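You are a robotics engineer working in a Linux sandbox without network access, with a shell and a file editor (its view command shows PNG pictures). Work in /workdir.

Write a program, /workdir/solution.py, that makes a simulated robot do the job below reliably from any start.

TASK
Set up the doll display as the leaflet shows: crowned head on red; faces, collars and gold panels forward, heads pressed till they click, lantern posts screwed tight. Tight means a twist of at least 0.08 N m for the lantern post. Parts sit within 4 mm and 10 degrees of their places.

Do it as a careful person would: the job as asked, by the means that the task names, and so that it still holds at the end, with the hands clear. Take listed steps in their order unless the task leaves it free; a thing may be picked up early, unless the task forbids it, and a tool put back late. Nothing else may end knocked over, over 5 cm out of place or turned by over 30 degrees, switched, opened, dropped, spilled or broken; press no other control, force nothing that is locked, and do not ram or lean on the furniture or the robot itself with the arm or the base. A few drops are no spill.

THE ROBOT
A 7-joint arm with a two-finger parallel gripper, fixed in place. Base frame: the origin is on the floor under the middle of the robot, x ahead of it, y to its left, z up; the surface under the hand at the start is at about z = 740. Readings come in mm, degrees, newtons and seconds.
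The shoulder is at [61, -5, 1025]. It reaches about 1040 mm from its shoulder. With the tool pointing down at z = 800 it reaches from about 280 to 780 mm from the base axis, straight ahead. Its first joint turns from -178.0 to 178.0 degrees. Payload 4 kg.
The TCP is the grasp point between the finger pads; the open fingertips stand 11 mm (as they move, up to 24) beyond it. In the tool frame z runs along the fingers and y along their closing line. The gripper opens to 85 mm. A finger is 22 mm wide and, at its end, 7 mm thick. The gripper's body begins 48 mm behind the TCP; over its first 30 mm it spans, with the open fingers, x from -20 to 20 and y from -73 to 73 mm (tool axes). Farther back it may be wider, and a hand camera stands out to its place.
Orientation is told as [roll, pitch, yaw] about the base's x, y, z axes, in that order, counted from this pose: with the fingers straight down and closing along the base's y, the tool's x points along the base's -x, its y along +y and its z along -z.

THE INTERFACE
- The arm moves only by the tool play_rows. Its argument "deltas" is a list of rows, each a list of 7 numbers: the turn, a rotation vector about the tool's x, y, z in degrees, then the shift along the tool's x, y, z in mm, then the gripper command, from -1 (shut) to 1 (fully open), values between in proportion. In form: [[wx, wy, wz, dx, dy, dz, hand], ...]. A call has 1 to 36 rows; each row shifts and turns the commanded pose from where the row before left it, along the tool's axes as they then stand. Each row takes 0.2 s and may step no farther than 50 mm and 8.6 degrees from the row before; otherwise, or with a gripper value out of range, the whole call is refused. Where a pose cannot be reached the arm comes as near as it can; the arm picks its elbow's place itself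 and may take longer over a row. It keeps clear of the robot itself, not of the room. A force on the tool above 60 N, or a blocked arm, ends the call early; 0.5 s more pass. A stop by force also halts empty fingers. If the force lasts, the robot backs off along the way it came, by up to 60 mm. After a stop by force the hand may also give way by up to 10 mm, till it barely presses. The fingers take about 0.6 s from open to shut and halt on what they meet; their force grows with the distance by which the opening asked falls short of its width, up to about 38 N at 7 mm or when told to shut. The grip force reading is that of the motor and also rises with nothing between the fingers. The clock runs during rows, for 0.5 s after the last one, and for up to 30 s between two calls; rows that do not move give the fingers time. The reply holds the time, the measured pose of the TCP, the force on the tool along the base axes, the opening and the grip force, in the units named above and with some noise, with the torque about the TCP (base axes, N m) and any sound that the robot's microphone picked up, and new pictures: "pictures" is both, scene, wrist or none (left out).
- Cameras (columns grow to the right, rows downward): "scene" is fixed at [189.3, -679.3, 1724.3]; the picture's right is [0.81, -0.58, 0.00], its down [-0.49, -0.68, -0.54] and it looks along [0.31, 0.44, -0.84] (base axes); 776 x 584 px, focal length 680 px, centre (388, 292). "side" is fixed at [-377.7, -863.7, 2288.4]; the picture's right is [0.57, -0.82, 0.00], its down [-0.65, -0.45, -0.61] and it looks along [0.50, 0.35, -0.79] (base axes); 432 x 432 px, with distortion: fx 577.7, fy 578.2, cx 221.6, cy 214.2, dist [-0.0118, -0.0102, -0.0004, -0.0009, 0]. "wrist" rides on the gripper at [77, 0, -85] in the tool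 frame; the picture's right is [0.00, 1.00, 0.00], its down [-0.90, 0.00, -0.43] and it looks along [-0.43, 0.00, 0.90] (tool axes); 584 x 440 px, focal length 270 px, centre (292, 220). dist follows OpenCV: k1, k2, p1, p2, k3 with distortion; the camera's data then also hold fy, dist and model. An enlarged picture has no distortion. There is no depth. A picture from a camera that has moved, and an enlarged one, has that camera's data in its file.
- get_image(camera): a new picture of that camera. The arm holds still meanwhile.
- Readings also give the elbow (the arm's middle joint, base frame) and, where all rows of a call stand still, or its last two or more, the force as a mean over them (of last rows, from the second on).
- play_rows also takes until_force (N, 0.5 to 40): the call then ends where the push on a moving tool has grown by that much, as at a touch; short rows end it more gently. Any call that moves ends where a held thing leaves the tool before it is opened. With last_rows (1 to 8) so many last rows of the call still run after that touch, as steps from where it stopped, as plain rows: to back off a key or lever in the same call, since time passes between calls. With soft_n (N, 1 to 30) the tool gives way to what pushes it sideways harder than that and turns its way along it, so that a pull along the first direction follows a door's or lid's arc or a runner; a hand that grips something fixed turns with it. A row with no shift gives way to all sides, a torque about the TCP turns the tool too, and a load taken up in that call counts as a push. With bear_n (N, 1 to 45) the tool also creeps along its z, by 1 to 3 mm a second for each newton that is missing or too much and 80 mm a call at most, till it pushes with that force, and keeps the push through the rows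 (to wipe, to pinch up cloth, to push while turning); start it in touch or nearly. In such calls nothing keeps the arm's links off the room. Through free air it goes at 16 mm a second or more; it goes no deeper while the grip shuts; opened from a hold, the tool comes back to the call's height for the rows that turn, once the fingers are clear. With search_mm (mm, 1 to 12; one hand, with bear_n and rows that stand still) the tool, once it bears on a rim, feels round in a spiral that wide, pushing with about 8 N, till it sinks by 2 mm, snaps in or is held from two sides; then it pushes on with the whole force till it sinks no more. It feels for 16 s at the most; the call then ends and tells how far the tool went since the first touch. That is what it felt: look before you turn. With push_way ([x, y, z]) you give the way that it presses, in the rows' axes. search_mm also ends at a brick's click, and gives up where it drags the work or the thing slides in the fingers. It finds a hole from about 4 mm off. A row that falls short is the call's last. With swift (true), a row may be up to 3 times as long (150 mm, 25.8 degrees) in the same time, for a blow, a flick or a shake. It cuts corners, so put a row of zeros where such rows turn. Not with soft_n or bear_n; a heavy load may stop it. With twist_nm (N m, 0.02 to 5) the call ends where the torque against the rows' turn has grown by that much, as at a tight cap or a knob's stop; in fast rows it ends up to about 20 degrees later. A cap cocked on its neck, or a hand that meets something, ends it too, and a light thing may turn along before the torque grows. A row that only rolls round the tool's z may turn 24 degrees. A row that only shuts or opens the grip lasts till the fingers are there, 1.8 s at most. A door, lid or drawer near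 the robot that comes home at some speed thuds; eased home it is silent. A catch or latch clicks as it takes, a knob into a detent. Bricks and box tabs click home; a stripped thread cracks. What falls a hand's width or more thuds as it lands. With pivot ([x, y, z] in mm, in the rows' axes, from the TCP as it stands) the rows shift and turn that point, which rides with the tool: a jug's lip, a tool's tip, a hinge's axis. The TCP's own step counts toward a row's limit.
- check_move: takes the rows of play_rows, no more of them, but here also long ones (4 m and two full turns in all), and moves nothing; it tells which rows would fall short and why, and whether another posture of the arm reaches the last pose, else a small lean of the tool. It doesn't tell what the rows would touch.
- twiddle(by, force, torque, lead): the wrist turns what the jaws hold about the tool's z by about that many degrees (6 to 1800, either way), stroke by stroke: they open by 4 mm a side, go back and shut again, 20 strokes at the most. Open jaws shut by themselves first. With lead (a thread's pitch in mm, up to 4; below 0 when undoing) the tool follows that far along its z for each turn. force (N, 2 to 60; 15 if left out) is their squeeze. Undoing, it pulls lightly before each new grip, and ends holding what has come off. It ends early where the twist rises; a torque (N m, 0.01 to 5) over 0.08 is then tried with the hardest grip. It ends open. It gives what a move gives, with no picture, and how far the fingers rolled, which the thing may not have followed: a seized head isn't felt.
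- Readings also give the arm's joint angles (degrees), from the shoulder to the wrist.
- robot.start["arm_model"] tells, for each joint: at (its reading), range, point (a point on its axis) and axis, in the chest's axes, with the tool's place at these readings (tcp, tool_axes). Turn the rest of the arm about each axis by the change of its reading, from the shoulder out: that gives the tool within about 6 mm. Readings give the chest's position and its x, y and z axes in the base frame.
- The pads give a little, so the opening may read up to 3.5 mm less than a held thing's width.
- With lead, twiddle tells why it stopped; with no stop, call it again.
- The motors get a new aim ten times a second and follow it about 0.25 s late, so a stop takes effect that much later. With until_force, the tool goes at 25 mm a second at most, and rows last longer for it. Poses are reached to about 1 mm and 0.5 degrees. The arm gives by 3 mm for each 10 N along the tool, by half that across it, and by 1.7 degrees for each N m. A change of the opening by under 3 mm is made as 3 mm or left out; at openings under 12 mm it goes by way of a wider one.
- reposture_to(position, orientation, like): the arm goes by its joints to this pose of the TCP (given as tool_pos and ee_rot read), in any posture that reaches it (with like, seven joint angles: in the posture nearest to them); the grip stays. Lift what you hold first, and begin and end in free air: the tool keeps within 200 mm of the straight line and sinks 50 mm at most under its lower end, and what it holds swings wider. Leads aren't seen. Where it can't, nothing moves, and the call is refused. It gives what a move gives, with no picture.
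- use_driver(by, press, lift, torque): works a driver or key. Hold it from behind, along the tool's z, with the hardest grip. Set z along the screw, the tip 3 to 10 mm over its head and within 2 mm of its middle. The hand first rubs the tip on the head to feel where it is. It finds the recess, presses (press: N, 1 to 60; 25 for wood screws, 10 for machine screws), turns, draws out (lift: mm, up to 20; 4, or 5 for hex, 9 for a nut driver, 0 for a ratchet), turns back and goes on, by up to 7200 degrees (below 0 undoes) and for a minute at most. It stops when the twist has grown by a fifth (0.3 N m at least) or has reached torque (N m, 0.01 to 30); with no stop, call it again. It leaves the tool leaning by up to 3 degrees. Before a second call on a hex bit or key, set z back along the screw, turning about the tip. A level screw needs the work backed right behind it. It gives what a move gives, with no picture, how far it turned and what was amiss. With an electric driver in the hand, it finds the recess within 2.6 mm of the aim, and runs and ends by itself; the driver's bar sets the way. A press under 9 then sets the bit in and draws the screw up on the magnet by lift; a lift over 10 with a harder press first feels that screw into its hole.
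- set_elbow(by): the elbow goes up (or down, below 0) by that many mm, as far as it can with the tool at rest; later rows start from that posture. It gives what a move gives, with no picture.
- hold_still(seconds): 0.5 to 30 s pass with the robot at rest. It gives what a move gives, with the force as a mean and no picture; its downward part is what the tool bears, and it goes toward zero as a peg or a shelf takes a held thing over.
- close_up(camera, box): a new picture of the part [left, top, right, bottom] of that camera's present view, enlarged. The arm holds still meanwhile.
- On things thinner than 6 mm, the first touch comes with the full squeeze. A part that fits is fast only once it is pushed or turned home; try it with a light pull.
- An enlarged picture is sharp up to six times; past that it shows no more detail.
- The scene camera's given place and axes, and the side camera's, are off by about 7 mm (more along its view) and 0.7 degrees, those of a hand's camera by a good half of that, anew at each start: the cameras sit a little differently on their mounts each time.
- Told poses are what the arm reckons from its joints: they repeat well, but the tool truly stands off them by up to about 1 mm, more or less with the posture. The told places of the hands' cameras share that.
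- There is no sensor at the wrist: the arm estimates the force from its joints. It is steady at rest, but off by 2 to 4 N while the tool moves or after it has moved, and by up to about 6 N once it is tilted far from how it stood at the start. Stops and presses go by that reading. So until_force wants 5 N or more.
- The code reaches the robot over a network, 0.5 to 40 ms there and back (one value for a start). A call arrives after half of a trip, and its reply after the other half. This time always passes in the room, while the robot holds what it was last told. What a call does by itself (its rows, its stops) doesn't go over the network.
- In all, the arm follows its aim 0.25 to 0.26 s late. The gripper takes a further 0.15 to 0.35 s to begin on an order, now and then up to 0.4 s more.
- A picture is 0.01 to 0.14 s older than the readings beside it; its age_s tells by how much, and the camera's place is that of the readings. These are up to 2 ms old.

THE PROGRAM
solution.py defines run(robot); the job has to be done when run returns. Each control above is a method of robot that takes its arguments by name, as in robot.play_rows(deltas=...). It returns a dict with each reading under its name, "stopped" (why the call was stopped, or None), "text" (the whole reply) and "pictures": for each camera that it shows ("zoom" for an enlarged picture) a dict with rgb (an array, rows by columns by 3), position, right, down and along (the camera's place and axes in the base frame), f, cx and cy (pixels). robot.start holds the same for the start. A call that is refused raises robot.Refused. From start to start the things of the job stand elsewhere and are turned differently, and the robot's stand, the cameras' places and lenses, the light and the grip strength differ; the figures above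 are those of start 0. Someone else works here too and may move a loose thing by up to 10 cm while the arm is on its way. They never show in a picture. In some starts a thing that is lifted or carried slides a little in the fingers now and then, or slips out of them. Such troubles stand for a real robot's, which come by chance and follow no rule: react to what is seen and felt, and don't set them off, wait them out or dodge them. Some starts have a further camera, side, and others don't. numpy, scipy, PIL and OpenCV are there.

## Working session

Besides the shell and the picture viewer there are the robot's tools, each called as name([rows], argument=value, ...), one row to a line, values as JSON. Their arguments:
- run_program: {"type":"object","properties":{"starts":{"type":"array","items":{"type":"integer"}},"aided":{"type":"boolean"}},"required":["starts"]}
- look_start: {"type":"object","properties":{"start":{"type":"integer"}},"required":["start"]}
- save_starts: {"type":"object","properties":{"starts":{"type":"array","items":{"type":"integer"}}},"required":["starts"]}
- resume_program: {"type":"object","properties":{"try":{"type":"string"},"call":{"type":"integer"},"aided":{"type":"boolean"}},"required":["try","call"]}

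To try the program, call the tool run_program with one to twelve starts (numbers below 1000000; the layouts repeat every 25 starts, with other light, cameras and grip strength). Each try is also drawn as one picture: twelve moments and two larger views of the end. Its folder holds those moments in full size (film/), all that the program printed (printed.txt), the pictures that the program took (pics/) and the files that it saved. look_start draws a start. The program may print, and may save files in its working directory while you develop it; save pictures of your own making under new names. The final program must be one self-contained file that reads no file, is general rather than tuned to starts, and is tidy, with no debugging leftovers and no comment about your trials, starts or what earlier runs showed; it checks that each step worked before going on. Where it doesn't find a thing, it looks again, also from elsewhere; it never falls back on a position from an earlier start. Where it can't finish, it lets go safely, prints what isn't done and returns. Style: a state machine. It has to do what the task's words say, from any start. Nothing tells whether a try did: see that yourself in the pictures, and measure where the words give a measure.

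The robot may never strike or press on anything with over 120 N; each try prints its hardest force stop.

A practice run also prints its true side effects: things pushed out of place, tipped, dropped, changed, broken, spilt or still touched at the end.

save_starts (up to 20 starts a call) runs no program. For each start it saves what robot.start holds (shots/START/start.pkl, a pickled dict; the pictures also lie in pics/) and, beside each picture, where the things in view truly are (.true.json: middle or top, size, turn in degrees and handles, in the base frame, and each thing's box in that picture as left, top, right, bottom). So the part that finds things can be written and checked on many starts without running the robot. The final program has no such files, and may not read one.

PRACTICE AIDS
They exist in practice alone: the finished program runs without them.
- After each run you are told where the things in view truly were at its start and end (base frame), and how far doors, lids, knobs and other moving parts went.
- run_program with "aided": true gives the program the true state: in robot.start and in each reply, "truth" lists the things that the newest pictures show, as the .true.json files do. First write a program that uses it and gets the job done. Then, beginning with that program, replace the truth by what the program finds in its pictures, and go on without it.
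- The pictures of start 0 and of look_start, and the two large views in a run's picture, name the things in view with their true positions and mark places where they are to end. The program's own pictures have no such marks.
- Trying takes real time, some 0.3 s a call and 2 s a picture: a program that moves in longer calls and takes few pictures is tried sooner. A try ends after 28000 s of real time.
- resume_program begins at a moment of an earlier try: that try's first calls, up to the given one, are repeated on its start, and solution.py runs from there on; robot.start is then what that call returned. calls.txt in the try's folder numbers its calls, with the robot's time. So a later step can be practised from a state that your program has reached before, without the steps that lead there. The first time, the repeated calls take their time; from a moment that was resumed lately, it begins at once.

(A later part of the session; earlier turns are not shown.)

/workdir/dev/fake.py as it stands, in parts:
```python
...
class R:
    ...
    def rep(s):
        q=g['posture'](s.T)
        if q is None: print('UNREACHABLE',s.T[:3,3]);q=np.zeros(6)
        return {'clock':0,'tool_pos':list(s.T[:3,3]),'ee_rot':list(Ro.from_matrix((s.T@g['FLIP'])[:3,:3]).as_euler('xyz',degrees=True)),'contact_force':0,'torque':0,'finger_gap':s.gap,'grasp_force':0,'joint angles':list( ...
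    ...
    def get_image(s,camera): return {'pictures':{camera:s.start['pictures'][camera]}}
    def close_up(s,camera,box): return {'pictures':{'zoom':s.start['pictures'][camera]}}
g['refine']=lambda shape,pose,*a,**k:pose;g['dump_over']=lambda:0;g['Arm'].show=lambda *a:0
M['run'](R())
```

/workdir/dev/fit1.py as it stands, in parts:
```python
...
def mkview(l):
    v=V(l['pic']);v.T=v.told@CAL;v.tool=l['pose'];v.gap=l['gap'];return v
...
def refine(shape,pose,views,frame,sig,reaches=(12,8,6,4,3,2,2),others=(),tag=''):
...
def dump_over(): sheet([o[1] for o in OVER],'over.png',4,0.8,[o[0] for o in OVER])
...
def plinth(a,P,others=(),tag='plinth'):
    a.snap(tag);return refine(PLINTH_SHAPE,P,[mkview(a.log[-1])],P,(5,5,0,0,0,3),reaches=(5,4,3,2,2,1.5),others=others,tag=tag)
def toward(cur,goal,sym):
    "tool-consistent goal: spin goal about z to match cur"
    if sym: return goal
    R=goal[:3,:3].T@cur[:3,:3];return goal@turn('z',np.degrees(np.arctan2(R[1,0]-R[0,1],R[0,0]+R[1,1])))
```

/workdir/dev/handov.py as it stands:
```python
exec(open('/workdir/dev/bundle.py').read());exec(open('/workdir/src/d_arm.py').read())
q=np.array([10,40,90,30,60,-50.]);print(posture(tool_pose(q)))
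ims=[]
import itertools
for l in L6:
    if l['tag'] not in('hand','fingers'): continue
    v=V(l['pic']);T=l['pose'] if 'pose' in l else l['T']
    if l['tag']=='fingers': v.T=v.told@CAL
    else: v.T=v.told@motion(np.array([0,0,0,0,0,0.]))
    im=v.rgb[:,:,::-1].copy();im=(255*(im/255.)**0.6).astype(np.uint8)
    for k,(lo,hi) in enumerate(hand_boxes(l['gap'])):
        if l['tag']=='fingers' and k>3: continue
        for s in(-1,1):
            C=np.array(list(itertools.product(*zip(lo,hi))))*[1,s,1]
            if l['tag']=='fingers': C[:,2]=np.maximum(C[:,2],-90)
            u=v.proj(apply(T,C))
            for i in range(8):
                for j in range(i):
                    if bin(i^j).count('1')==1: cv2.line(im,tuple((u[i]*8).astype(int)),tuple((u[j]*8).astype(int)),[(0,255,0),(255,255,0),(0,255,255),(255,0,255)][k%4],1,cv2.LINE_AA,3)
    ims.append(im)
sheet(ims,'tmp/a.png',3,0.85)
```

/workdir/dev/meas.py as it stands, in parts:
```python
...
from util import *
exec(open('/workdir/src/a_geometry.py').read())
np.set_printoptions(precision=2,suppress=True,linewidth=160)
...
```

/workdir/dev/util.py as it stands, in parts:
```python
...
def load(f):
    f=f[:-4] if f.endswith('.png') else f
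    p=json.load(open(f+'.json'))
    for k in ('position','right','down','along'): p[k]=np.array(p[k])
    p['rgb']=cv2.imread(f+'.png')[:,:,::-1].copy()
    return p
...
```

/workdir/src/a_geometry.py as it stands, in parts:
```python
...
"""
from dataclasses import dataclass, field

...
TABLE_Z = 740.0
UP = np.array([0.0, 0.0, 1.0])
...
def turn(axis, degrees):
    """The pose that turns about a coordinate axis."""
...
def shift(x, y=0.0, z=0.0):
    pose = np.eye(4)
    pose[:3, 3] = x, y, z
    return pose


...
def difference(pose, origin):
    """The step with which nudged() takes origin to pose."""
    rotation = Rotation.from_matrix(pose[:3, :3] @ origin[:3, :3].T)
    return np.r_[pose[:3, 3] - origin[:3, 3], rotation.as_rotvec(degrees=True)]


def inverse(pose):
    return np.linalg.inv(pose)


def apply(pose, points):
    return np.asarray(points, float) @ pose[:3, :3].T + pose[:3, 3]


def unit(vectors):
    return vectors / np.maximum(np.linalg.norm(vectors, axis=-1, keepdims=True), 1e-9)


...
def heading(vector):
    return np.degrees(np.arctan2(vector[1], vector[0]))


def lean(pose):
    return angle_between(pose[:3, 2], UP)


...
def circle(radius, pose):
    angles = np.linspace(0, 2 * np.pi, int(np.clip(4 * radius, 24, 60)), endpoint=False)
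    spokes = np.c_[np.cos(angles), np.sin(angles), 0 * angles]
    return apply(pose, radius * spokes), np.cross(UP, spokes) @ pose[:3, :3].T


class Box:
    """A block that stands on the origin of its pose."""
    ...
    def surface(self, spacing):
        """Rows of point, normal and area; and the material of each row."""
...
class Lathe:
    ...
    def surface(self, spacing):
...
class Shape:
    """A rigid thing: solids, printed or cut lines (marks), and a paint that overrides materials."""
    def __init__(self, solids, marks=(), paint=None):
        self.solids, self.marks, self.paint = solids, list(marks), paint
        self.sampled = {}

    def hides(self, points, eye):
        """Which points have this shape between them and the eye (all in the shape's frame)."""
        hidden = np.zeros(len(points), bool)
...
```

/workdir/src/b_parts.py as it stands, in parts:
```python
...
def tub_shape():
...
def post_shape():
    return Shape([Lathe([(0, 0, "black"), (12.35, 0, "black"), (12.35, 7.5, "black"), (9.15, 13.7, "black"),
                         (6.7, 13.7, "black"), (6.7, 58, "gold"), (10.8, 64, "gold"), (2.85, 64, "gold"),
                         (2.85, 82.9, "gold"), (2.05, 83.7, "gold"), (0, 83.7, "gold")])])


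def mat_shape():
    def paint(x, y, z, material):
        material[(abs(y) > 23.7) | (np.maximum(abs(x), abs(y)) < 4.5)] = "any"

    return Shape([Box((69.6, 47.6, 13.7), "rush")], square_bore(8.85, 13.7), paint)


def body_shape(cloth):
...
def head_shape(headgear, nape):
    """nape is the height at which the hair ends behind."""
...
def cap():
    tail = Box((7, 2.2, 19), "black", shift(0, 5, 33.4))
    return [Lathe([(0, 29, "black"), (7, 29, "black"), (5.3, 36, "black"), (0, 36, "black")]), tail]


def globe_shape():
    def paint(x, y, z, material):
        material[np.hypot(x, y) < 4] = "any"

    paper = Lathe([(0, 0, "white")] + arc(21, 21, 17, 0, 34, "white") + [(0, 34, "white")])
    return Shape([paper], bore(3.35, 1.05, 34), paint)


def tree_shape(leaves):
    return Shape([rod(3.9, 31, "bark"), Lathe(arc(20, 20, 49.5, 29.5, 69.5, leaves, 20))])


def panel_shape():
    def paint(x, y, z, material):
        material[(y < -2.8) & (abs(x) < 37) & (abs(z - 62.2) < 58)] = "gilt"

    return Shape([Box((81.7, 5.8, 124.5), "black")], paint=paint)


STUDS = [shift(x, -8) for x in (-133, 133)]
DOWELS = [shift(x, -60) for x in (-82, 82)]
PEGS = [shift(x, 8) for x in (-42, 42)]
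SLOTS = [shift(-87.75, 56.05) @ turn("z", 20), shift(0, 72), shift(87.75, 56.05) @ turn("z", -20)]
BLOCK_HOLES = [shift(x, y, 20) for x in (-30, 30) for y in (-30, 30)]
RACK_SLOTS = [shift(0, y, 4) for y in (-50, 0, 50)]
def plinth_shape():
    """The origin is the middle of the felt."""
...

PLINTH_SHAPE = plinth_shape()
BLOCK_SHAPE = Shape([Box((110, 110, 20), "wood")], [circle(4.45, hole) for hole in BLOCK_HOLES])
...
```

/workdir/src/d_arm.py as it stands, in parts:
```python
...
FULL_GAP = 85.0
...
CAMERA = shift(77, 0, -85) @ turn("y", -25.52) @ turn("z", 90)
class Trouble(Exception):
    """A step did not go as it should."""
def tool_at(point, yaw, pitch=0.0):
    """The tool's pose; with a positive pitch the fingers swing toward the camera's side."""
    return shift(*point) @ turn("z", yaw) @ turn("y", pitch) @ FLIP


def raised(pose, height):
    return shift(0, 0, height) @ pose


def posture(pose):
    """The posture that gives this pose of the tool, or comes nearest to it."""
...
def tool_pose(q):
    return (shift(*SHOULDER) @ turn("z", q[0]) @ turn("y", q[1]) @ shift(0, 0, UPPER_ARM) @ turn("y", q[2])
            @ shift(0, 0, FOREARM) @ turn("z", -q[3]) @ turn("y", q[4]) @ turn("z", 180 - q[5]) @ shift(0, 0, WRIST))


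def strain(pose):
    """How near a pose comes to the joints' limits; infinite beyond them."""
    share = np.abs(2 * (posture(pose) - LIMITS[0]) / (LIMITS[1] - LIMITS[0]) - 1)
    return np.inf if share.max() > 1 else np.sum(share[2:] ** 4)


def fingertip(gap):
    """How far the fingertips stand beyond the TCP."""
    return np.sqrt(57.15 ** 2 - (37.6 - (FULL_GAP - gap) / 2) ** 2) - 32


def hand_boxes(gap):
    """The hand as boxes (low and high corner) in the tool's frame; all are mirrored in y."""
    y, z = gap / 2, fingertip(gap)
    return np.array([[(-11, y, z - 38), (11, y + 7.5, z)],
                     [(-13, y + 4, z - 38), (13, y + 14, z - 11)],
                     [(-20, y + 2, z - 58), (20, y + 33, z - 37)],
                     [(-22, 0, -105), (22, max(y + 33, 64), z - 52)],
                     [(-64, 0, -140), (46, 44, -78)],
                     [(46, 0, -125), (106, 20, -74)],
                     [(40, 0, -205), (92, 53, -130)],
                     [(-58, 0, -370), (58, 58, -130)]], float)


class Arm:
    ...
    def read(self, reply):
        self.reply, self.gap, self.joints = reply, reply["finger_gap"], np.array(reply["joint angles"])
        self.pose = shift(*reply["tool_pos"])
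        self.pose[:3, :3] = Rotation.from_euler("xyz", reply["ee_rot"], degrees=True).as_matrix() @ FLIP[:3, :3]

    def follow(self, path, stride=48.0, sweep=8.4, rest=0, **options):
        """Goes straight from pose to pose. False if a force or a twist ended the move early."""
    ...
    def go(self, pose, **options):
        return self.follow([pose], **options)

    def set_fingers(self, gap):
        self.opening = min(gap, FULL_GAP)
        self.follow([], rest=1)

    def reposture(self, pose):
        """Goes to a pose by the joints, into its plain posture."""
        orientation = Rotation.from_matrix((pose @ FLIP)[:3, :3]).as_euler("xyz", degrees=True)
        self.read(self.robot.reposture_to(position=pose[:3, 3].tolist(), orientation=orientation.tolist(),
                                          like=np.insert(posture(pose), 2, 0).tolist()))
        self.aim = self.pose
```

View /workdir/tmp/a.png

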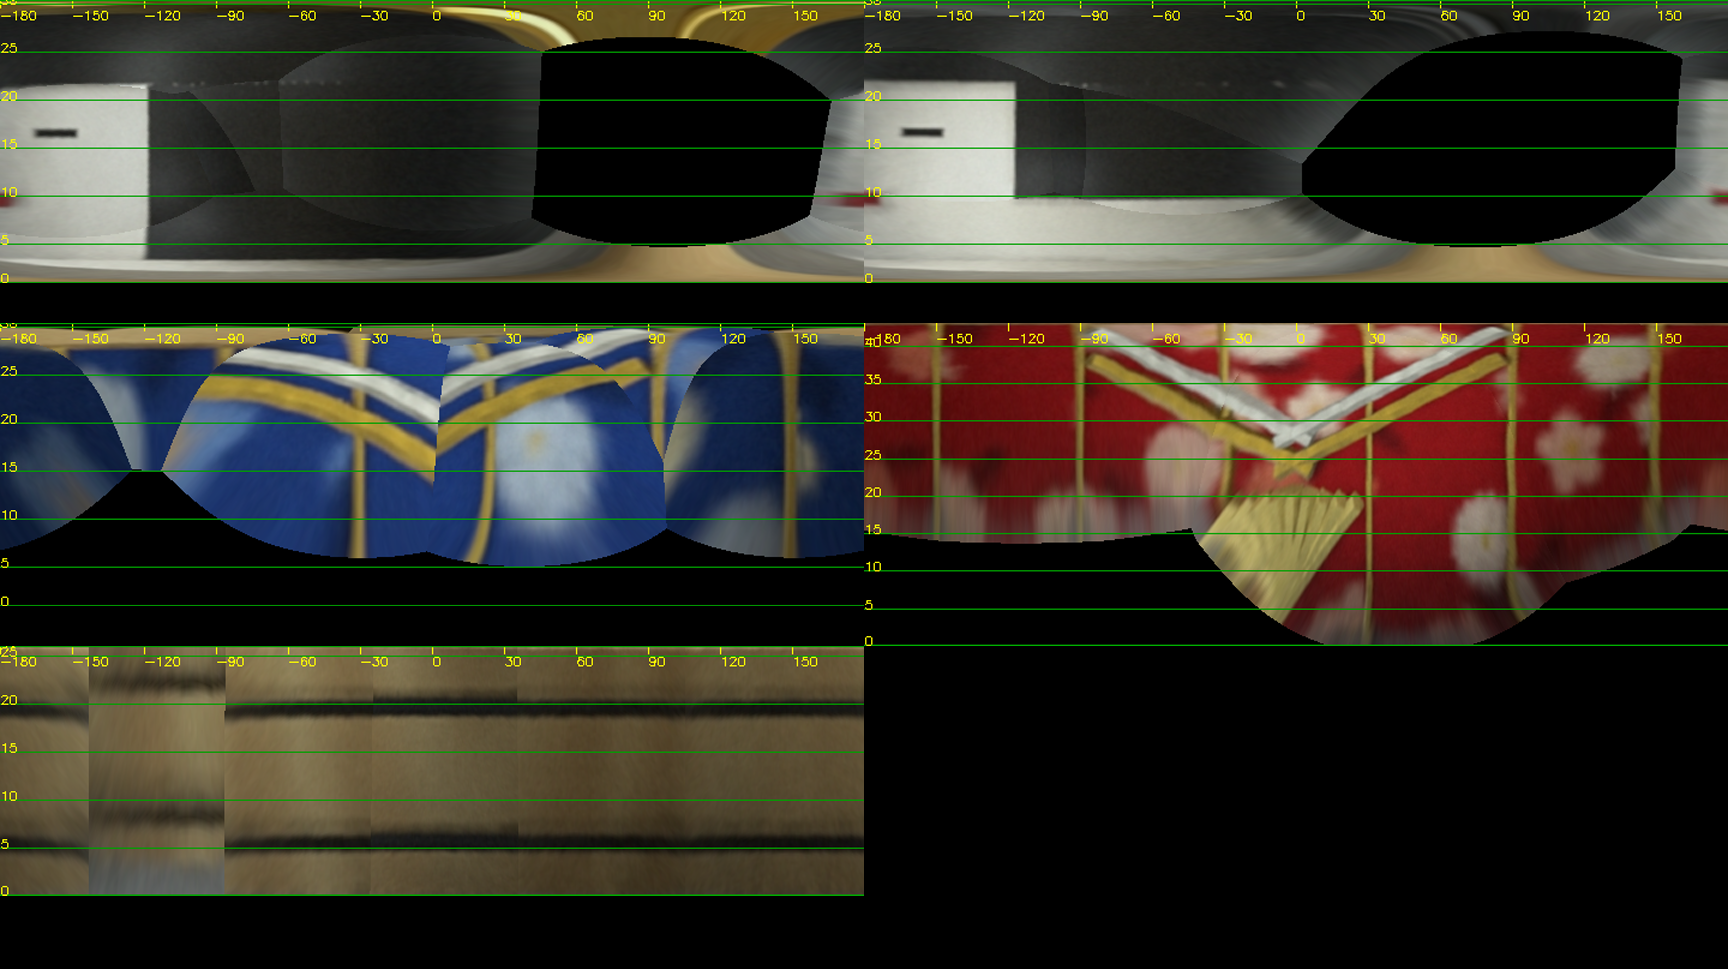

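```bash
cd /workdir; sed -i "s/T=l\['pose'\] if 'pose' in l else l\['T'\]/T=shift(*l['p']);T[:3,:3]=l['R']/" dev/handov.py; python3 dev/handov.py
```

```text
[ 10.  40.  90.  30.  60. -50.]
```

View /workdir/tmp/a.png

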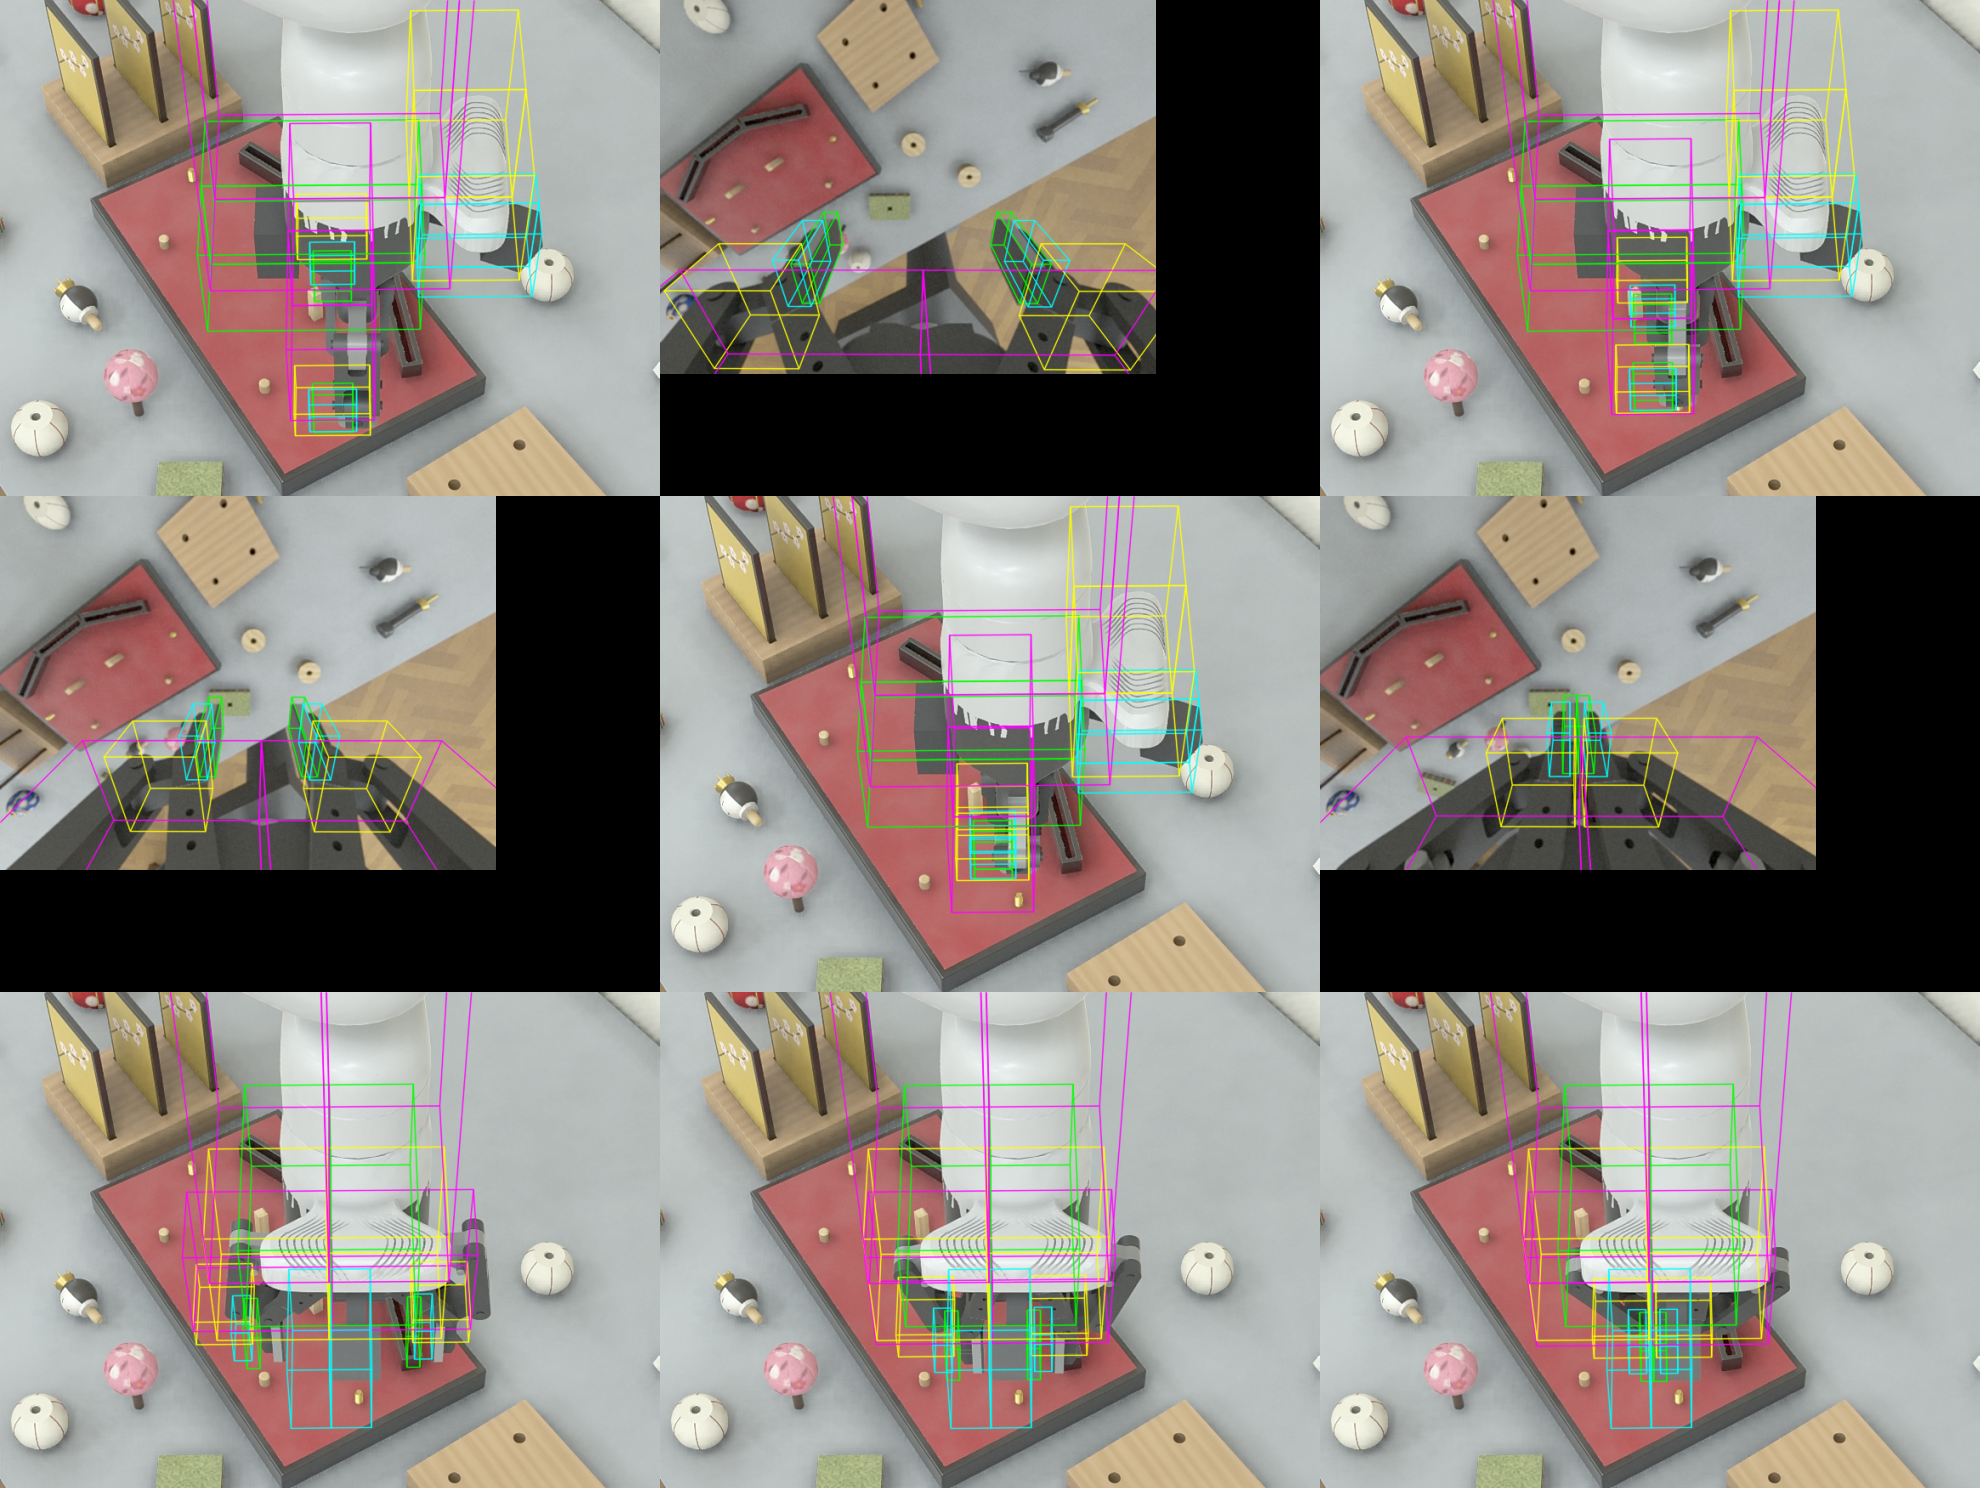

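```bash
cd /workdir; python3 - <<'EOF'
s=open('/workdir/src/d_arm.py').read()
s=s.replace("(13, y + 14, z - 11)","(13, y + 14, z - 9)").replace("max(y + 33, 64)","62 + gap / 6")
open('/workdir/src/d_arm.py','w').write(s)
s=open('/workdir/src/b_parts.py').read()
s=s[:s.index('PLINTH_SHAPE =')]+'''@dataclass(frozen=True)
class Grip:
    """A way to pinch a part across its axis."""
    height: float
    width: float
    depths: tuple                  # how far the fingertips may pass the axis, the best first
    yaws: tuple = ()               # of the tool about the part's axis; any if none is given
    pitches: tuple = (0, 135)      # the least and the most between the tool's axis and the part's


@dataclass(eq=False)
class Kind:
    name: str
    shape: Shape
    count: int = 1
    period: float = 0              # the turn after which it looks the same; 0 if it is round
    grips: tuple = ()
    lead: float = 0                # how far above its seat it meets what holds it
    rests: tuple = (np.eye(4),)    # how it can lie on a flat top, the usual way first


@dataclass(eq=False)
class Thing:
    kind: Kind
    pose: np.ndarray
    seat: np.ndarray = None        # its place in the plinth's frame, once it is there

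    @property
    def centre(self):
        return apply(self.pose, self.kind.shape.bounds.mean(axis=0))


def lying(tilt, height, radius, roll=0.0):
    """A part tipped by an angle, with its axis this radius above the top at this height on it."""
    return shift(0, 0, radius) @ turn("x", tilt) @ shift(0, 0, -height) @ turn("z", roll)


def body_kind(name, cloth):
    return Kind(name, body_shape(cloth), 1, 360, (Grip(14, 51.8, (10, 7)),), 18.5,
                (np.eye(4), lying(180, 21.6, 21.6), lying(90, 14, 25.9)))


def head_kind(name, shape):
    return Kind(name, shape, 1, 360, (Grip(15.8, 29.4, (12, 8, 5)),), 13.5, (lying(90, 15.8, 14.7, 90),))


def tree_kind(name, leaves):
    return Kind(name, tree_shape(leaves), 1, 0, (Grip(49.5, 40, (15, 10, 6)),), 16.8, (np.eye(4), lying(71, 49.5, 20)))


PLINTH = Kind("plinth", plinth_shape(), 1, 360, rests=(shift(0, 0, 24),))
BLOCK = Kind("block", Shape([Box((110, 110, 20), "wood")], [circle(4.45, hole) for hole in BLOCK_HOLES]), 1, 90)
RACK = Kind("rack", Shape([Box((106.6, 136.3, 26), "wood")]), 1, 180)
TUB = Kind("tub", tub_shape(), 2, 0, (Grip(24, 34, (18, 14, 10, 6)),), 9.2,
           (np.eye(4), lying(180, 13, 13), lying(83.4, 13, 15.4)))
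POST = Kind("lantern post", post_shape(), 2, 0,
            (Grip(63, 21.6, (10, 6), pitches=(0, 40)), Grip(38, 13.4, (10, 6, 4, 2), pitches=(32, 135))), 11.6,
            (lying(91.3, 38, 11.5), np.eye(4)))
MAT = Kind("mat", mat_shape(), 2, 180,
           (Grip(7, 47.6, (4.5, 2, 0, -2), (0, 180)), Grip(7, 69.6, (4.5, 2, 0, -2), (90, 270))), 32,
           (np.eye(4), lying(90, 6.85, 23.8)))
BLUE_BODY, RED_BODY = body_kind("blue body", "blue"), body_kind("red body", "red")
CAPPED_HEAD = head_kind("capped head", head_shape(cap(), 9.7))
CROWNED_HEAD = head_kind("crowned head", head_shape(crown(), 3.2))
GLOBE = Kind("lantern globe", globe_shape(), 2, 0, (Grip(17, 42, (13, 10, 7)),), 19.7, (np.eye(4), lying(90, 17, 21)))
GREEN_TREE, PINK_TREE = tree_kind("green tree", "green"), tree_kind("pink tree", "pink")
PANEL = Kind("screen panel", panel_shape(), 3, 360,
             (Grip(108, 5.8, (10,), (0, 180)), Grip(108, 81.7, (8, 0), (90, 270))), 15,
             (lying(90, 62, 2.9), lying(-90, 62, 2.9)))

# The leaflet's steps: each kind with its places on the plinth.
STEPS = [
    [(TUB, seat) for seat in DOWELS] + [(POST, seat) for seat in STUDS],
    [(MAT, seat) for seat in PEGS],
    [(kind, shift(0, 0, 13.7) @ seat) for kind, seat in zip((BLUE_BODY, RED_BODY), PEGS)],
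    [(kind, shift(0, 0, 56.9) @ seat) for kind, seat in zip((CAPPED_HEAD, CROWNED_HEAD), PEGS)],
    [(GLOBE, shift(0, 0, 64) @ seat) for seat in STUDS]
    + [(kind, shift(0, 0, 9.2) @ seat) for kind, seat in zip((GREEN_TREE, PINK_TREE), DOWELS)],
    [(PANEL, seat) for seat in SLOTS],
]
'''
open('/workdir/src/b_parts.py','w').write(s)
s=open('/workdir/src/a_geometry.py').read()
s=s.replace("""        self.sampled = {}
""","""        self.sampled = {}
        points = self.surface(4.0)[0]
        self.bounds = np.array([points.min(axis=0), points.max(axis=0)])
""")
open('/workdir/src/a_geometry.py','w').write(s)
EOF
cat > src/e_plan.py <<'EOF'


# ---------------------------------------------------------------------------- planning

NEAR = 1.5          # the least room between the fingers and anything else, at a part
FREE = 14.0         # the least room on the way
APPROACH = 55.0     # the height from which a part is approached, and to which the hand withdraws
HOVER = 16.0        # how far above its holder a part is looked at


class Obstacles:
    """The table and the surfaces of things."""

    def __init__(self, things):
        clouds = [apply(thing.pose, thing.kind.shape.surface(4.0)[0]) for thing in things]
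        self.points = np.vstack(clouds).astype(np.float32)

    def room(self, pose, boxes, table=True):
        """The distance between boxes at a pose and the nearest obstacle, up to 30 mm."""
        reach = np.abs(boxes[:, :, 1]).max(axis=1)
        spans = np.stack([boxes[:, :, 0], np.c_[-reach, reach], boxes[:, :, 2]], axis=-1)
        middle, half = apply(pose, spans.mean(axis=1)), (spans[:, 1] - spans[:, 0]) / 2 @ np.abs(pose[:3, :3].T)
        low, high = (middle - half).min(axis=0), (middle + half).max(axis=0)
        near = self.points[self.points[:, 2] > low[2] - 30]
        near = near[(near[:, 0] > low[0] - 30) & (near[:, 0] < high[0] + 30)
                    & (near[:, 1] > low[1] - 30) & (near[:, 1] < high[1] + 30)]
        x, y, z = apply(inverse(pose), near).T
        y = np.abs(y)
        room = min(30.0, low[2] - TABLE_Z) if table else 30.0
        for (x0, y0, z0), (x1, y1, z1) in boxes:
            across = y - y1 if y0 <= 0 else np.maximum(y0 - y, y - y1)
            distance = np.maximum(np.maximum(np.maximum(x0 - x, x - x1), np.maximum(z0 - z, z - z1)), across)
            room = distance.min(initial=room)
        return room

    def room_above(self, pose, gap, height):
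        """The least room for the hand between a pose and a height above it."""
        boxes, room = hand_boxes(gap), np.inf
        for rise in np.linspace(0, height, int(height / 12) + 2):
            room = min(room, self.room(raised(pose, rise), boxes))
            if room < NEAR:
                break
        return room


def swing(start, end, density=1):
    """The poses on the way between two postures, a row apart or closer."""
    a, b = posture(start), posture(end)
    coarse = [tool_pose(q) for q in np.linspace(a, b, 7)]
    steps = np.array([difference(p, q) for p, q in zip(coarse, coarse[1:])])
    rows = 6 * max(np.linalg.norm(steps[:, :3], axis=1).max() / 46, np.linalg.norm(steps[:, 3:], axis=1).max() / 8)
    return [tool_pose(q) for q in np.linspace(a, b, density * int(rows + 1) + 1)[1:]]


def route(start, end, obstacles, gap, load=None):
    """A free way between two poses of the tool; load is a held part with its pose in the tool's frame."""
    boxes = hand_boxes(gap)

    def room(pose):
        hand = obstacles.room(pose, boxes)
        return hand if load is None else min(hand, obstacles.room(pose @ load.pose, load.kind.shape.bounds[None]))

    def ways_out(pose):
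        """Ways from a pose into free air: straight up, then by drawing the arm in."""
        ways, least = [], min(room(pose) - 0.5, NEAR)
        for height in range(0, 201, 20):
            top = raised(pose, height)
            if height and (np.isinf(strain(top)) or room(top) < least):
                break
            if room(top) >= FREE:
                ways.append([top] if height else [])
        ways = ways[:2] + ways[3::2]
        for way in ways[:2] + ways[-1:]:
            last = (way or [pose])[-1]
            q = posture(last)
            for share in (0.35, 0.7, 1.0):
                path = swing(last, tool_pose(q + share * (np.array([q[0], 10, 80, 0, 90, q[5]]) - q)))
                if min(map(room, path)) >= FREE:
                    ways.append(way + path)
        return [[pose] + way for way in ways]

    def length(path):
        return sum(np.linalg.norm(p[:3, 3] - q[:3, 3]) for p, q in zip(path, path[1:]))

    pairs = list(itertools.product(ways_out(start), ways_out(end)))
    for out, back in sorted(pairs, key=lambda pair: length(pair[0]) + length(pair[1])):
        if all(room(pose) >= FREE for pose in swing(out[-1], back[-1], 2)):
            return out[1:] + swing(out[-1], back[-1]) + back[-2::-1]
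    raise Trouble("there is no free way")


@dataclass
class Grasp:
    grip: Grip
    yaw: float
    pitch: float
    depth: float = 0.0

    @property
    def pose(self):
        """The tool in the part's frame."""
        line = tool_at((0, 0, self.grip.height), self.yaw, self.pitch)
        return line @ shift(0, 0, self.depth - fingertip(self.grip.width))


@dataclass
class Transfer:
    grasp: Grasp
    goal: np.ndarray
    gaps: tuple        # the fingers' openings before the part is taken and after it is set down
    cost: float


def grasps(kind, pose):
    """The grasps of a part at this pose in which the fingers close about level and point downward."""
    up = pose[2, :3]
    level = heading(up) if np.hypot(up[0], up[1]) > 0.1 else 0.0
    for grip in kind.grips:
        for yaw in grip.yaws or level + np.arange(0, 360, 15):
            if abs(turn("z", yaw)[:3, 1] @ up) < 0.2:
                for pitch in np.arange(-135, 136, 7.5):
                    grasp = Grasp(grip, yaw, pitch, grip.depths[0])
                    if grip.pitches[0] <= abs(pitch) <= grip.pitches[1] and grasp.pose[:3, 2] @ up < -0.4:
                        yield grasp


def awkwardness(tool, rise):
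    """What speaks against working at this pose of the tool, and rising from it."""
    return max(strain(tool), strain(raised(tool, rise))) + ((180 - lean(tool)) / 35) ** 2


def stance(thing, grasp, obstacles):
    """The best opening of the fingers round a part, and the room that they have then."""
    tool, own = thing.pose @ grasp.pose, Obstacles([thing])
    if obstacles.room(tool, hand_boxes(grasp.grip.width)) < NEAR or own.room(tool, hand_boxes(grasp.grip.width + 4)) < 0:
        return 0.0, 0.0
    options = []
    for gap in sorted({min(grasp.grip.width + slack, FULL_GAP) for slack in (7, 13, 22)}):
        room = own.room_above(tool, gap, APPROACH)
        if room >= NEAR:
            rest = obstacles.room_above(tool, gap, APPROACH)
            options.append((min(room, rest + 0.01 * room), gap))
    room, gap = max(options, default=(0.0, 0.0))
    return gap, room


def plan_transfer(thing, goals, others):
    """The best way to take a part and set it at one of these poses in one grasp, if there is any."""
    kind, obstacles, options = thing.kind, Obstacles(others), []
    for grasp in grasps(kind, thing.pose):
        cost = awkwardness(thing.pose @ grasp.pose, APPROACH) + kind.grips.index(grasp.grip)
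        if np.isfinite(cost):
            for goal in goals:
                tool = goal @ grasp.pose
                if abs(tool[2, 1]) < 0.3 and tool[2, 2] < -0.4:
                    options.append((cost + awkwardness(tool, APPROACH), grasp, goal))
    best, stances = None, {}
    for cost, grasp, goal in sorted(options, key=lambda option: option[0]):
        if cost > (best.cost if best else 1e9) - 0.3:
            break
        for rank, depth in enumerate(grasp.grip.depths):
            deep, ends = replace(grasp, depth=depth), []
            for pose in (thing.pose, goal):
                key = (pose @ deep.pose).round(1).tobytes()
                if key not in stances:
                    stances[key] = stance(Thing(kind, pose), deep, obstacles)
                if stances[key][1] < NEAR:
                    break
                ends.append(stances[key])
            else:
                total = cost + 0.3 * rank + sum(2 / room - 0.18 for _, room in ends)
                if best is None or total < best.cost:
                    best = Transfer(deep, goal, (ends[0][0], ends[1][0]), total)
    return best


def alike(kind, pose):
    """The poses in which a part looks the same."""
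    return [pose @ turn("z", angle) for angle in np.arange(0, 360, kind.period or 15)]
EOF
sed -i 's/^from dataclasses import dataclass, field/import itertools\nfrom dataclasses import dataclass, replace/' src/a_geometry.py
cat > dev/w0.py <<'EOF'
# start-0 world from offline measurements
def lie(o,ax,face=None):
    z=unit(np.array(ax,float));y=unit(np.cross(UP,z)) if face is None else unit(np.cross(z,np.cross(-np.array(face,float),z)))
    T=shift(*o);T[:3,:3]=np.c_[np.cross(y,z),y,z];return T
def st(x,y,yaw=0,z=740.6): return shift(x,y,z)@turn('z',yaw)
W=dict(plinth=Thing(PLINTH,st(560.1,-23.45,-93.55,764.7)),block=Thing(BLOCK,st(593.8,-278.4)),rack=Thing(RACK,st(573.7,215.9,-90.8)),
 tub1=Thing(TUB,st(469.6,-244.7)),tub2=Thing(TUB,st(378.2,-287.5)),mat1=Thing(MAT,st(398.5,-146.5,-124.5)),mat2=Thing(MAT,st(372.2,175.5,-149)),
 blue=Thing(BLUE_BODY,st(460.7,369.8,-107.5)),red=Thing(RED_BODY,st(611.2,369.5,-112)),globe1=Thing(GLOBE,st(340,-30.4)),globe2=Thing(GLOBE,st(742.2,-133.5)),
 pink=Thing(PINK_TREE,st(412.2,-50.2)),green=Thing(GREEN_TREE,st(640.2,-444.5)),
 post1=Thing(POST,lie([369.05,-406.02,753.1],[0.053,-1,-0.022])),post2=Thing(POST,lie(np.array([641.2,-353.5,752.2])-42*np.array([np.cos(np.radians(81)),np.sin(np.radians(81)),-0.022])*-1*-1,[np.cos(np.radians(81)),np.sin(np.radians(81)),-0.022])),
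 crown=Thing(CROWNED_HEAD,lie([423.05,41.69,754.9],[-0.07,1,0.03],[-1,-0.07,0])),cap=Thing(CAPPED_HEAD,lie([436.18,-455.74,755.3],[0.53,0.85,-0.03],[-0.85,0.53,0])))
for i in range(3): W['panel%d'%i]=Thing(PANEL,W['rack'].pose@RACK_SLOTS[i])
EOF
cat > dev/t1.py <<'EOF'
for f in ('src/a_geometry','src/b_parts','src/d_arm','src/e_plan','dev/w0'): exec(open('/workdir/'+f+'.py').read())
import time
names=['tub1','tub2','post1','post2','mat1','mat2','blue','red','cap','crown','globe1','globe2','green','pink','panel0','panel1','panel2']
for n,(kind,seat) in zip(names,sum(STEPS,[])):
    t=time.time();th=W[n];others=[x for x in W.values() if x is not th];goal=W['plinth'].pose@seat
    p=plan_transfer(th,alike(kind,goal),others)
    if p:
        t1=time.time();r=route(raised(th.pose@p.grasp.pose,APPROACH),raised(p.goal@p.grasp.pose,kind.lead+HOVER),Obstacles(others),p.grasp.grip.width,Thing(kind,inverse(p.grasp.pose)))
        print(n,p.grasp.grip.width,round(p.grasp.yaw),p.grasp.pitch,p.grasp.depth,p.gaps,round(p.cost,2),posture(th.pose@p.grasp.pose).round(),posture(p.goal@p.grasp.pose).round(),len(r),round(t1-t,1),round(time.time()-t1,1))
    else: print(n,None,time.time()-t)
    th.pose=goal
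EOF
python3 dev/t1.py
```

```text
tub1 34 150 -7.5 18 (56, 56) 0.24 [-31.  47.  91.   0.  49.   1.] [ 8. 42. 96.  1. 49.  3.] 8 0.9 0.1
tub2 34 135 -7.5 18 (56, 56) 0.28 [-42.  43. 101.  -1.  43.  -2.] [-14.  42.  97.  -1.  49.  -4.] 5 0.9 0.1
post1 13.4 -180 60.0 4 (35.4, 35.4) 7.17 [-63.  73.  39. -13.  97. -23.] [-17.  64.  75. -50.  84. 145.] 27 0.1 0.1
post2 None 0.10082268714904785
mat1 47.6 0 0.0 4.5 (69.6, 60.6) 1.12 [-23.  36. 121.   0.  23.  79.] [ 2. 44. 92.  0. 44. 84.] 7 0.3 0.1
mat2 47.6 0 -7.5 2 (69.6, 60.6) 0.92 [ 30.  38. 115.   0.  34.   1.] [-12.  45.  91. -10.  46. -74.] 17 0.2 0.1
blue 51.8 300 0.0 10 (73.8, 73.8) 0.09 [ 43.  50.  85.  -0.  45. -30.] [ 2. 43. 92.  0. 46. 24.] 12 0.1 0.1
red 51.8 300 0.0 10 (73.8, 73.8) 0.18 [ 34.  64.  51.  -0.  65. -26.] [-7. 43. 92.  0. 45. 34.] 13 0.1 0.1
cap 29.4 180 -45.0 5 (51.4, 51.4) 4.85 [ -25.   61.   80.   56.   61. -135.] [-23.  50.  86. -45.  70. -44.] 17 0.2 0.2
crown 29.4 0 45.0 8 (42.4, 51.4) 4.61 [ 39.  52. 107.  42.  58.  21.] [-31.  53.  78. -40.  77. 137.] 18 0.1 0.2
globe1 42 180 -15.0 13 (64, 64) 0.89 [ -5.  37. 122.   2.  35.   3.] [  5.  44.  79. -13.  67. -47.] 8 0.5 0.1
globe2 42 165 7.5 13 (64, 64) 0.25 [-11.  63.  54.   1.  55.  -5.] [-21.  35.  96.  -8.  44.  53.] 7 0.6 0.1
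green 40 150 7.5 15 (62, 53) 0.81 [-38.  67.  39.  -1.  67.   8.] [  4.  32. 108. -10.  35.  61.] 17 0.5 0.1
pink 40 165 -7.5 15 (62, 62) 0.29 [ -9.  34. 115.  -1.  39.  -5.] [-14.  38.  95.  -1.  54.  -4.] 4 0.7 0.1
panel0 5.8 0 0.0 10 (27.8, 27.8) 0.19 [25. 37. 88.  0. 55. 64.] [  6.  42.  74.   0.  64. 100.] 8 0.0 0.1
panel1 5.8 0 0.0 10 (27.8, 27.8) 0.14 [23. 43. 77.  0. 60. 66.] [-3. 43. 72.  0. 65. 89.] 8 0.0 0.1
panel2 5.8 0 0.0 10 (27.8, 27.8) 0.11 [21. 49. 65.  0. 66. 68.] [-12.  42.  75.   0.  63.  78.] 10 0.0 0.1
```

```bash
cd /workdir; sed -i 's/radians(81)/radians(171)/g' dev/w0.py; python3 dev/t1.py | sed -n 3,4p
cat > dev/x1.py <<'EOF'
import time,pickle
def tip(g): return fingertip(g)
class A(Arm):
    log=[]
    def snap(s,tag,X=None,rad=0):
        if X is None: p=s.robot.get_image(camera='wrist')['pictures']['wrist']
        else:
            L=apply(inverse(s.pose@CAMERA),X);u,v=269.5*L[:2]/L[2]+[292,220];h=max(37,269.5*rad/L[2])
            p=s.robot.close_up(camera='wrist',box=[int(x) for x in (max(0,u-h*4/3),max(0,v-h),min(584,u+h*4/3),min(440,v+h))])['pictures']['zoom']
        s.log.append(dict(tag=tag,pic=p,pose=s.pose,gap=s.gap,q=s.joints))
    def show(s,tag,target=None):
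        r=s.reply
        print(tag,'t',r['clock'],'' if target is None else np.round(difference(s.pose,target),1),'F',r['contact_force'],'T',r['torque'],'gap',r['finger_gap'],'q3',r['joint angles'][2],'STOP '+str(r['stopped'])[:70] if r['stopped'] else '',[ (k,v) for k,v in r.items() if not k.startswith('stopped') and k not in ('text','clock','tool_pos','ee_rot','contact_force','torque','finger_gap','grasp_force','joint angles','elbow','chest position','chest axes','pictures','truth',"joints allow a turn about the tool's z of")])
    def dump(s): pickle.dump(s.log,open('log.pkl','wb'))
def scene(a,X,rad,tag):
    p=pickle.load(open('/workdir/shots/0/start.pkl','rb'))['pictures']['scene'];d=np.array(X)-p['position'];z=d@p['along'];u=p['cx']+p['f']*(d@p['right'])/z;v=p['cy']+p['f']*(d@p['down'])/z;h=max(49,p['f']*rad/z)
    q=a.robot.close_up(camera='scene',box=[int(x) for x in (max(0,u-h*4/3),max(0,v-h),u+h*4/3,v+h)])['pictures']['zoom'];a.log.append(dict(tag=tag,pic=q,pose=a.pose,gap=a.gap))
def rad(k): return np.linalg.norm(k.shape.bounds[1]-k.shape.bounds[0])/2+4
def others(th): return [x for x in W.values() if x is not th]
def take(a,n,goals,look=True):
    th=W[n];k=th.kind;p=plan_transfer(th,goals,others(th));print('==',n,p.grasp.grip.width,round(p.grasp.yaw),p.grasp.pitch,p.grasp.depth,p.gaps)
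    a.opening=p.gaps[0];a.follow(route(a.aim,raised(th.pose@p.grasp.pose,APPROACH),Obstacles(W.values()),max(a.gap,p.gaps[0])))
    if look:
        a.snap(n+' pre',th.centre,rad(k));F=shift(*th.centre)
        th.pose=refine(k.shape,th.pose,[mkview(a.log[-1])],F,(3,3,0,0,0,3 if k.period or lean(th.pose)>45 else 0),reaches=(16,12,8,6,4,3,2,2),tag=n+' pre')
    G=th.pose@p.grasp.pose;a.go(raised(G,20),stride=20);a.go(G,stride=5,until_force=8);a.show(' down',G);a.set_fingers(0);a.show(' grip');rel=inverse(a.pose)@th.pose
    a.go(raised(a.aim,APPROACH),stride=25);return th,p,rel
def carry(a,n,th,p,rel,lead,host='plinth'):
    k=th.kind;H=W[host];seat=inverse(H.pose)@p.goal
    a.follow(route(a.aim,raised(p.goal@inverse(rel),lead+HOVER),Obstacles(others(th)),a.gap,Thing(k,rel)))
    a.snap(n+' host');H.pose=refine(H.kind.shape,H.pose,[mkview(a.log[-1])],H.pose,(5,5,0,0,0,3),reaches=(5,4,3,2,2,1.5),others=[(k.shape,a.pose@rel)]+[(t.kind.shape,t.pose) for t in others(th) if t is not H],tag=n+' host')
    g=np.array([0,0,p.grasp.grip.height]);P=a.pose@rel;a.snap(n+' held',apply(P,k.shape.bounds.mean(0)),rad(k));F=a.pose.copy();F[:3,3]=apply(P,g)
    rel=inverse(a.pose)@refine(k.shape,P,[mkview(a.log[-1])],F,(3,1,3,2,4,2),reaches=(16,12,8,6,4,3,2,2),tag=n+' held')
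    goal=toward(a.pose@rel,H.pose@seat,k.period);return goal,goal@inverse(rel),rel
def insert(a,D,lead,force=7):
    a.go(raised(D,lead+3),stride=10);a.show(' above',raised(D,lead+3));a.go(raised(D,-4),stride=2.5,until_force=force);a.show(' ins',D)
def leave(a,th,goal,p):
    a.set_fingers(p.gaps[1]);a.go(raised(a.aim,APPROACH),stride=20);th.pose=goal
def save(a): a.dump();dump_over();pickle.dump({n:t.pose for n,t in W.items()},open('world.pkl','wb'))
def restore(run):
    for n,P in pickle.load(open('/workdir/runs/%03d_start0/world.pkl'%run,'rb')).items(): W[n].pose=P
EOF
cat > dev/e6.py <<'EOF'
def run(robot):
    t0=time.time();a=A(robot);a.reposture(tool_at([520,-130,1000],170))
    try:
        th,p,rel=take(a,'post1',alike(POST,W['plinth'].pose@STUDS[1]))
        goal,D,rel=carry(a,'post1',th,p,rel,11.6);insert(a,D,11.6)
        goal=a.pose@rel;scene(a,goal[:3,3]+[0,0,40],70,'in');leave(a,th,goal,p);scene(a,goal[:3,3]+[0,0,40],70,'free')
        a.snap('free',th.centre,55);P=W['plinth'].pose@STUDS[1];th.pose=refine(POST.shape,toward(goal,P,0)@shift(0,0,goal[2,3]-P[2,3]),[mkview(a.log[-1])],P,(.5,.5,5,3,3,0),tag='free')
        G=tool_at(apply(th.pose,[0,0,63+24-10]),165);a.opening=36
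        a.follow(route(a.aim,raised(G,40),Obstacles(W.values()),40));a.snap('top',th.centre,50);a.go(G,stride=5,until_force=8);a.show('top',G)
        print('real',time.time()-t0)
    finally: save(a)
EOF
cat > dev/mk.sh <<'EOF'
cd /workdir; cat src/a_geometry.py src/b_parts.py src/d_arm.py src/e_plan.py dev/w0.py dev/fit1.py dev/x1.py dev/$1.py > solution.py
EOF
sed -i "s/g\['Arm'\].show=lambda \*a:0/g['A'].show=lambda *a:0/; s/q=g\['posture'\](s.T)/q=g['posture'](s.T)/" dev/fake.py; sh dev/mk.sh e6; python3 dev/fake.py
```

```text
post1 13.4 -180 60.0 4 (35.4, 35.4) 7.17 [-63.  73.  39. -13.  97. -23.] [-17.  64.  75. -50.  84. 145.] 27 0.1 0.2
post2 None 0.053179025650024414
== post1 13.4 -180 60.0 4 (35.4, 35.4)
real 0.6468708515167236
```

run_program(starts=[0])

```text
start 0: the program ran to its end; ended at 34 s after 20 calls; force stops 0; side effects: none; picture: runs/011_start0/film.png
truly, at the start (base frame, mm): doll plinth middle [561.0, -25.0, 768.0], turned -93.0 degrees; screen panel middle [524.0, 215.0, 806.0], turned -91.0 degrees; screen panel middle [574.0, 214.0, 806.0], turned -91.0 degrees; screen panel middle [624.0, 214.0, 806.0], turned -91.0 degrees; rush mat middle [399.0, -148.0, 747.0], turned -124.0 degrees; blue doll body middle [461.0, 368.0, 761.0], turned -108.0 degrees; tree tub middle [470.0, -246.0, 753.0], turned -126.0 degrees; green toy tree middle [641.0, -446.0, 775.0], turned 40.0 degrees; lantern globe middle [743.0, -135.0, 757.0], turned 59.0 degrees; rush mat middle [373.0, 174.0, 747.0], turned -149.0 degrees; red doll body middle [612.0, 368.0, 761.0], turned -112.0 degrees; tree tub middle [379.0, -289.0, 753.0], turned -85.0 degrees; pink toy tree middle [413.0, -52.0, 775.0], turned 61.0 degrees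; lantern globe middle [341.0, -32.0, 757.0], turned -2.0 degrees; capped doll head middle [447.0, -441.0, 754.0], turned 18.0 degrees; lantern post middle [642.0, -355.0, 752.0], turned 171.0 degrees
truly, at the end (base frame, mm): doll plinth middle [560.0, -25.0, 768.0], turned -94.0 degrees; screen panel middle [524.0, 215.0, 806.0], turned -91.0 degrees; screen panel middle [574.0, 214.0, 806.0], turned -91.0 degrees; screen panel middle [624.0, 214.0, 806.0], turned -91.0 degrees; rush mat middle [399.0, -148.0, 747.0], turned -124.0 degrees; blue doll body middle [461.0, 368.0, 761.0], turned -108.0 degrees; tree tub middle [470.0, -246.0, 753.0], turned -126.0 degrees; green toy tree middle [641.0, -446.0, 775.0], turned 40.0 degrees; lantern globe middle [743.0, -135.0, 757.0], turned 59.0 degrees; rush mat middle [373.0, 174.0, 747.0], turned -149.0 degrees; red doll body middle [612.0, 368.0, 761.0], turned -112.0 degrees; tree tub middle [379.0, -289.0, 753.0], turned -85.0 degrees; pink toy tree middle [413.0, -52.0, 775.0], turned 61.0 degrees; lantern globe middle [341.0, -32.0, 757.0], turned -2.0 degrees; capped doll head middle [447.0, -441.0, 754.0], turned 18.0 degrees; lantern post middle [642.0, -355.0, 752.0], turned 171.0 degrees
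== post1 13.4 -180 60.0 4 (35.4, 35.4)
   fit post1 pre [ 0.09 -0.32 -0.   -0.   -0.   -0.07] sd [0.05 0.07 0.   0.   0.   0.08] res 0.41 408
 down t 13.6 [ 0.8  0.3 -0.6  0.3  0.1  0.4] F [-1.8, -2.1, 0.7] T [0.09, -0.32, -0.24] gap 35.2 q3 13.8  []
 grip t 14.9  F [-0.9, -1.7, 0.1] T [0.14, -0.13, -0.2] gap 14.0 q3 13.7  [('mean force', [-1.19, -1.74, 0.2])]
   fit post1 host [ 0.09 -0.87  0.   -0.   -0.    0.14] sd [0.15 0.1  0.   0.   0.   0.08] res 0.33 1633
   fit post1 held [ 0.6  -0.32 -0.53 -0.18 -0.4  -0.31] sd [0.82 0.16 1.19 1.74 0.48 1.02] res 0.89 127
 above t 23.1 [ 0.1  0.1 -0.5 -0.4 -0.1 -0.1] F [-0.7, -3.0, 1.1] T [-0.12, -0.16, -0.01] gap 14.0 q3 -38.5  []
 ins t 25.2 [ 1.1 -1.6  2.6 -0.1 -0.2 -0.1] F [2.0, -3.3, 2.1] T [-0.29, -0.1, -0.03] gap 14.0 q3 -38.3 STOP stopped in row 8: the force on the tool changed by as much as was aske []
   fit free [ 0.5   0.22  3.26  0.02  0.39 -0.  ] sd [0.22 0.14 0.88 0.12 0.17 0.  ] res 0.55 371
top t 34.3 [ 0.   0.6 -0.3  0.2  0.3  0.2] F [-0.9, 0.3, -0.2] T [-0.02, -0.35, -0.08] gap 35.6 q3 -0.1  []
real 40.705174684524536
```

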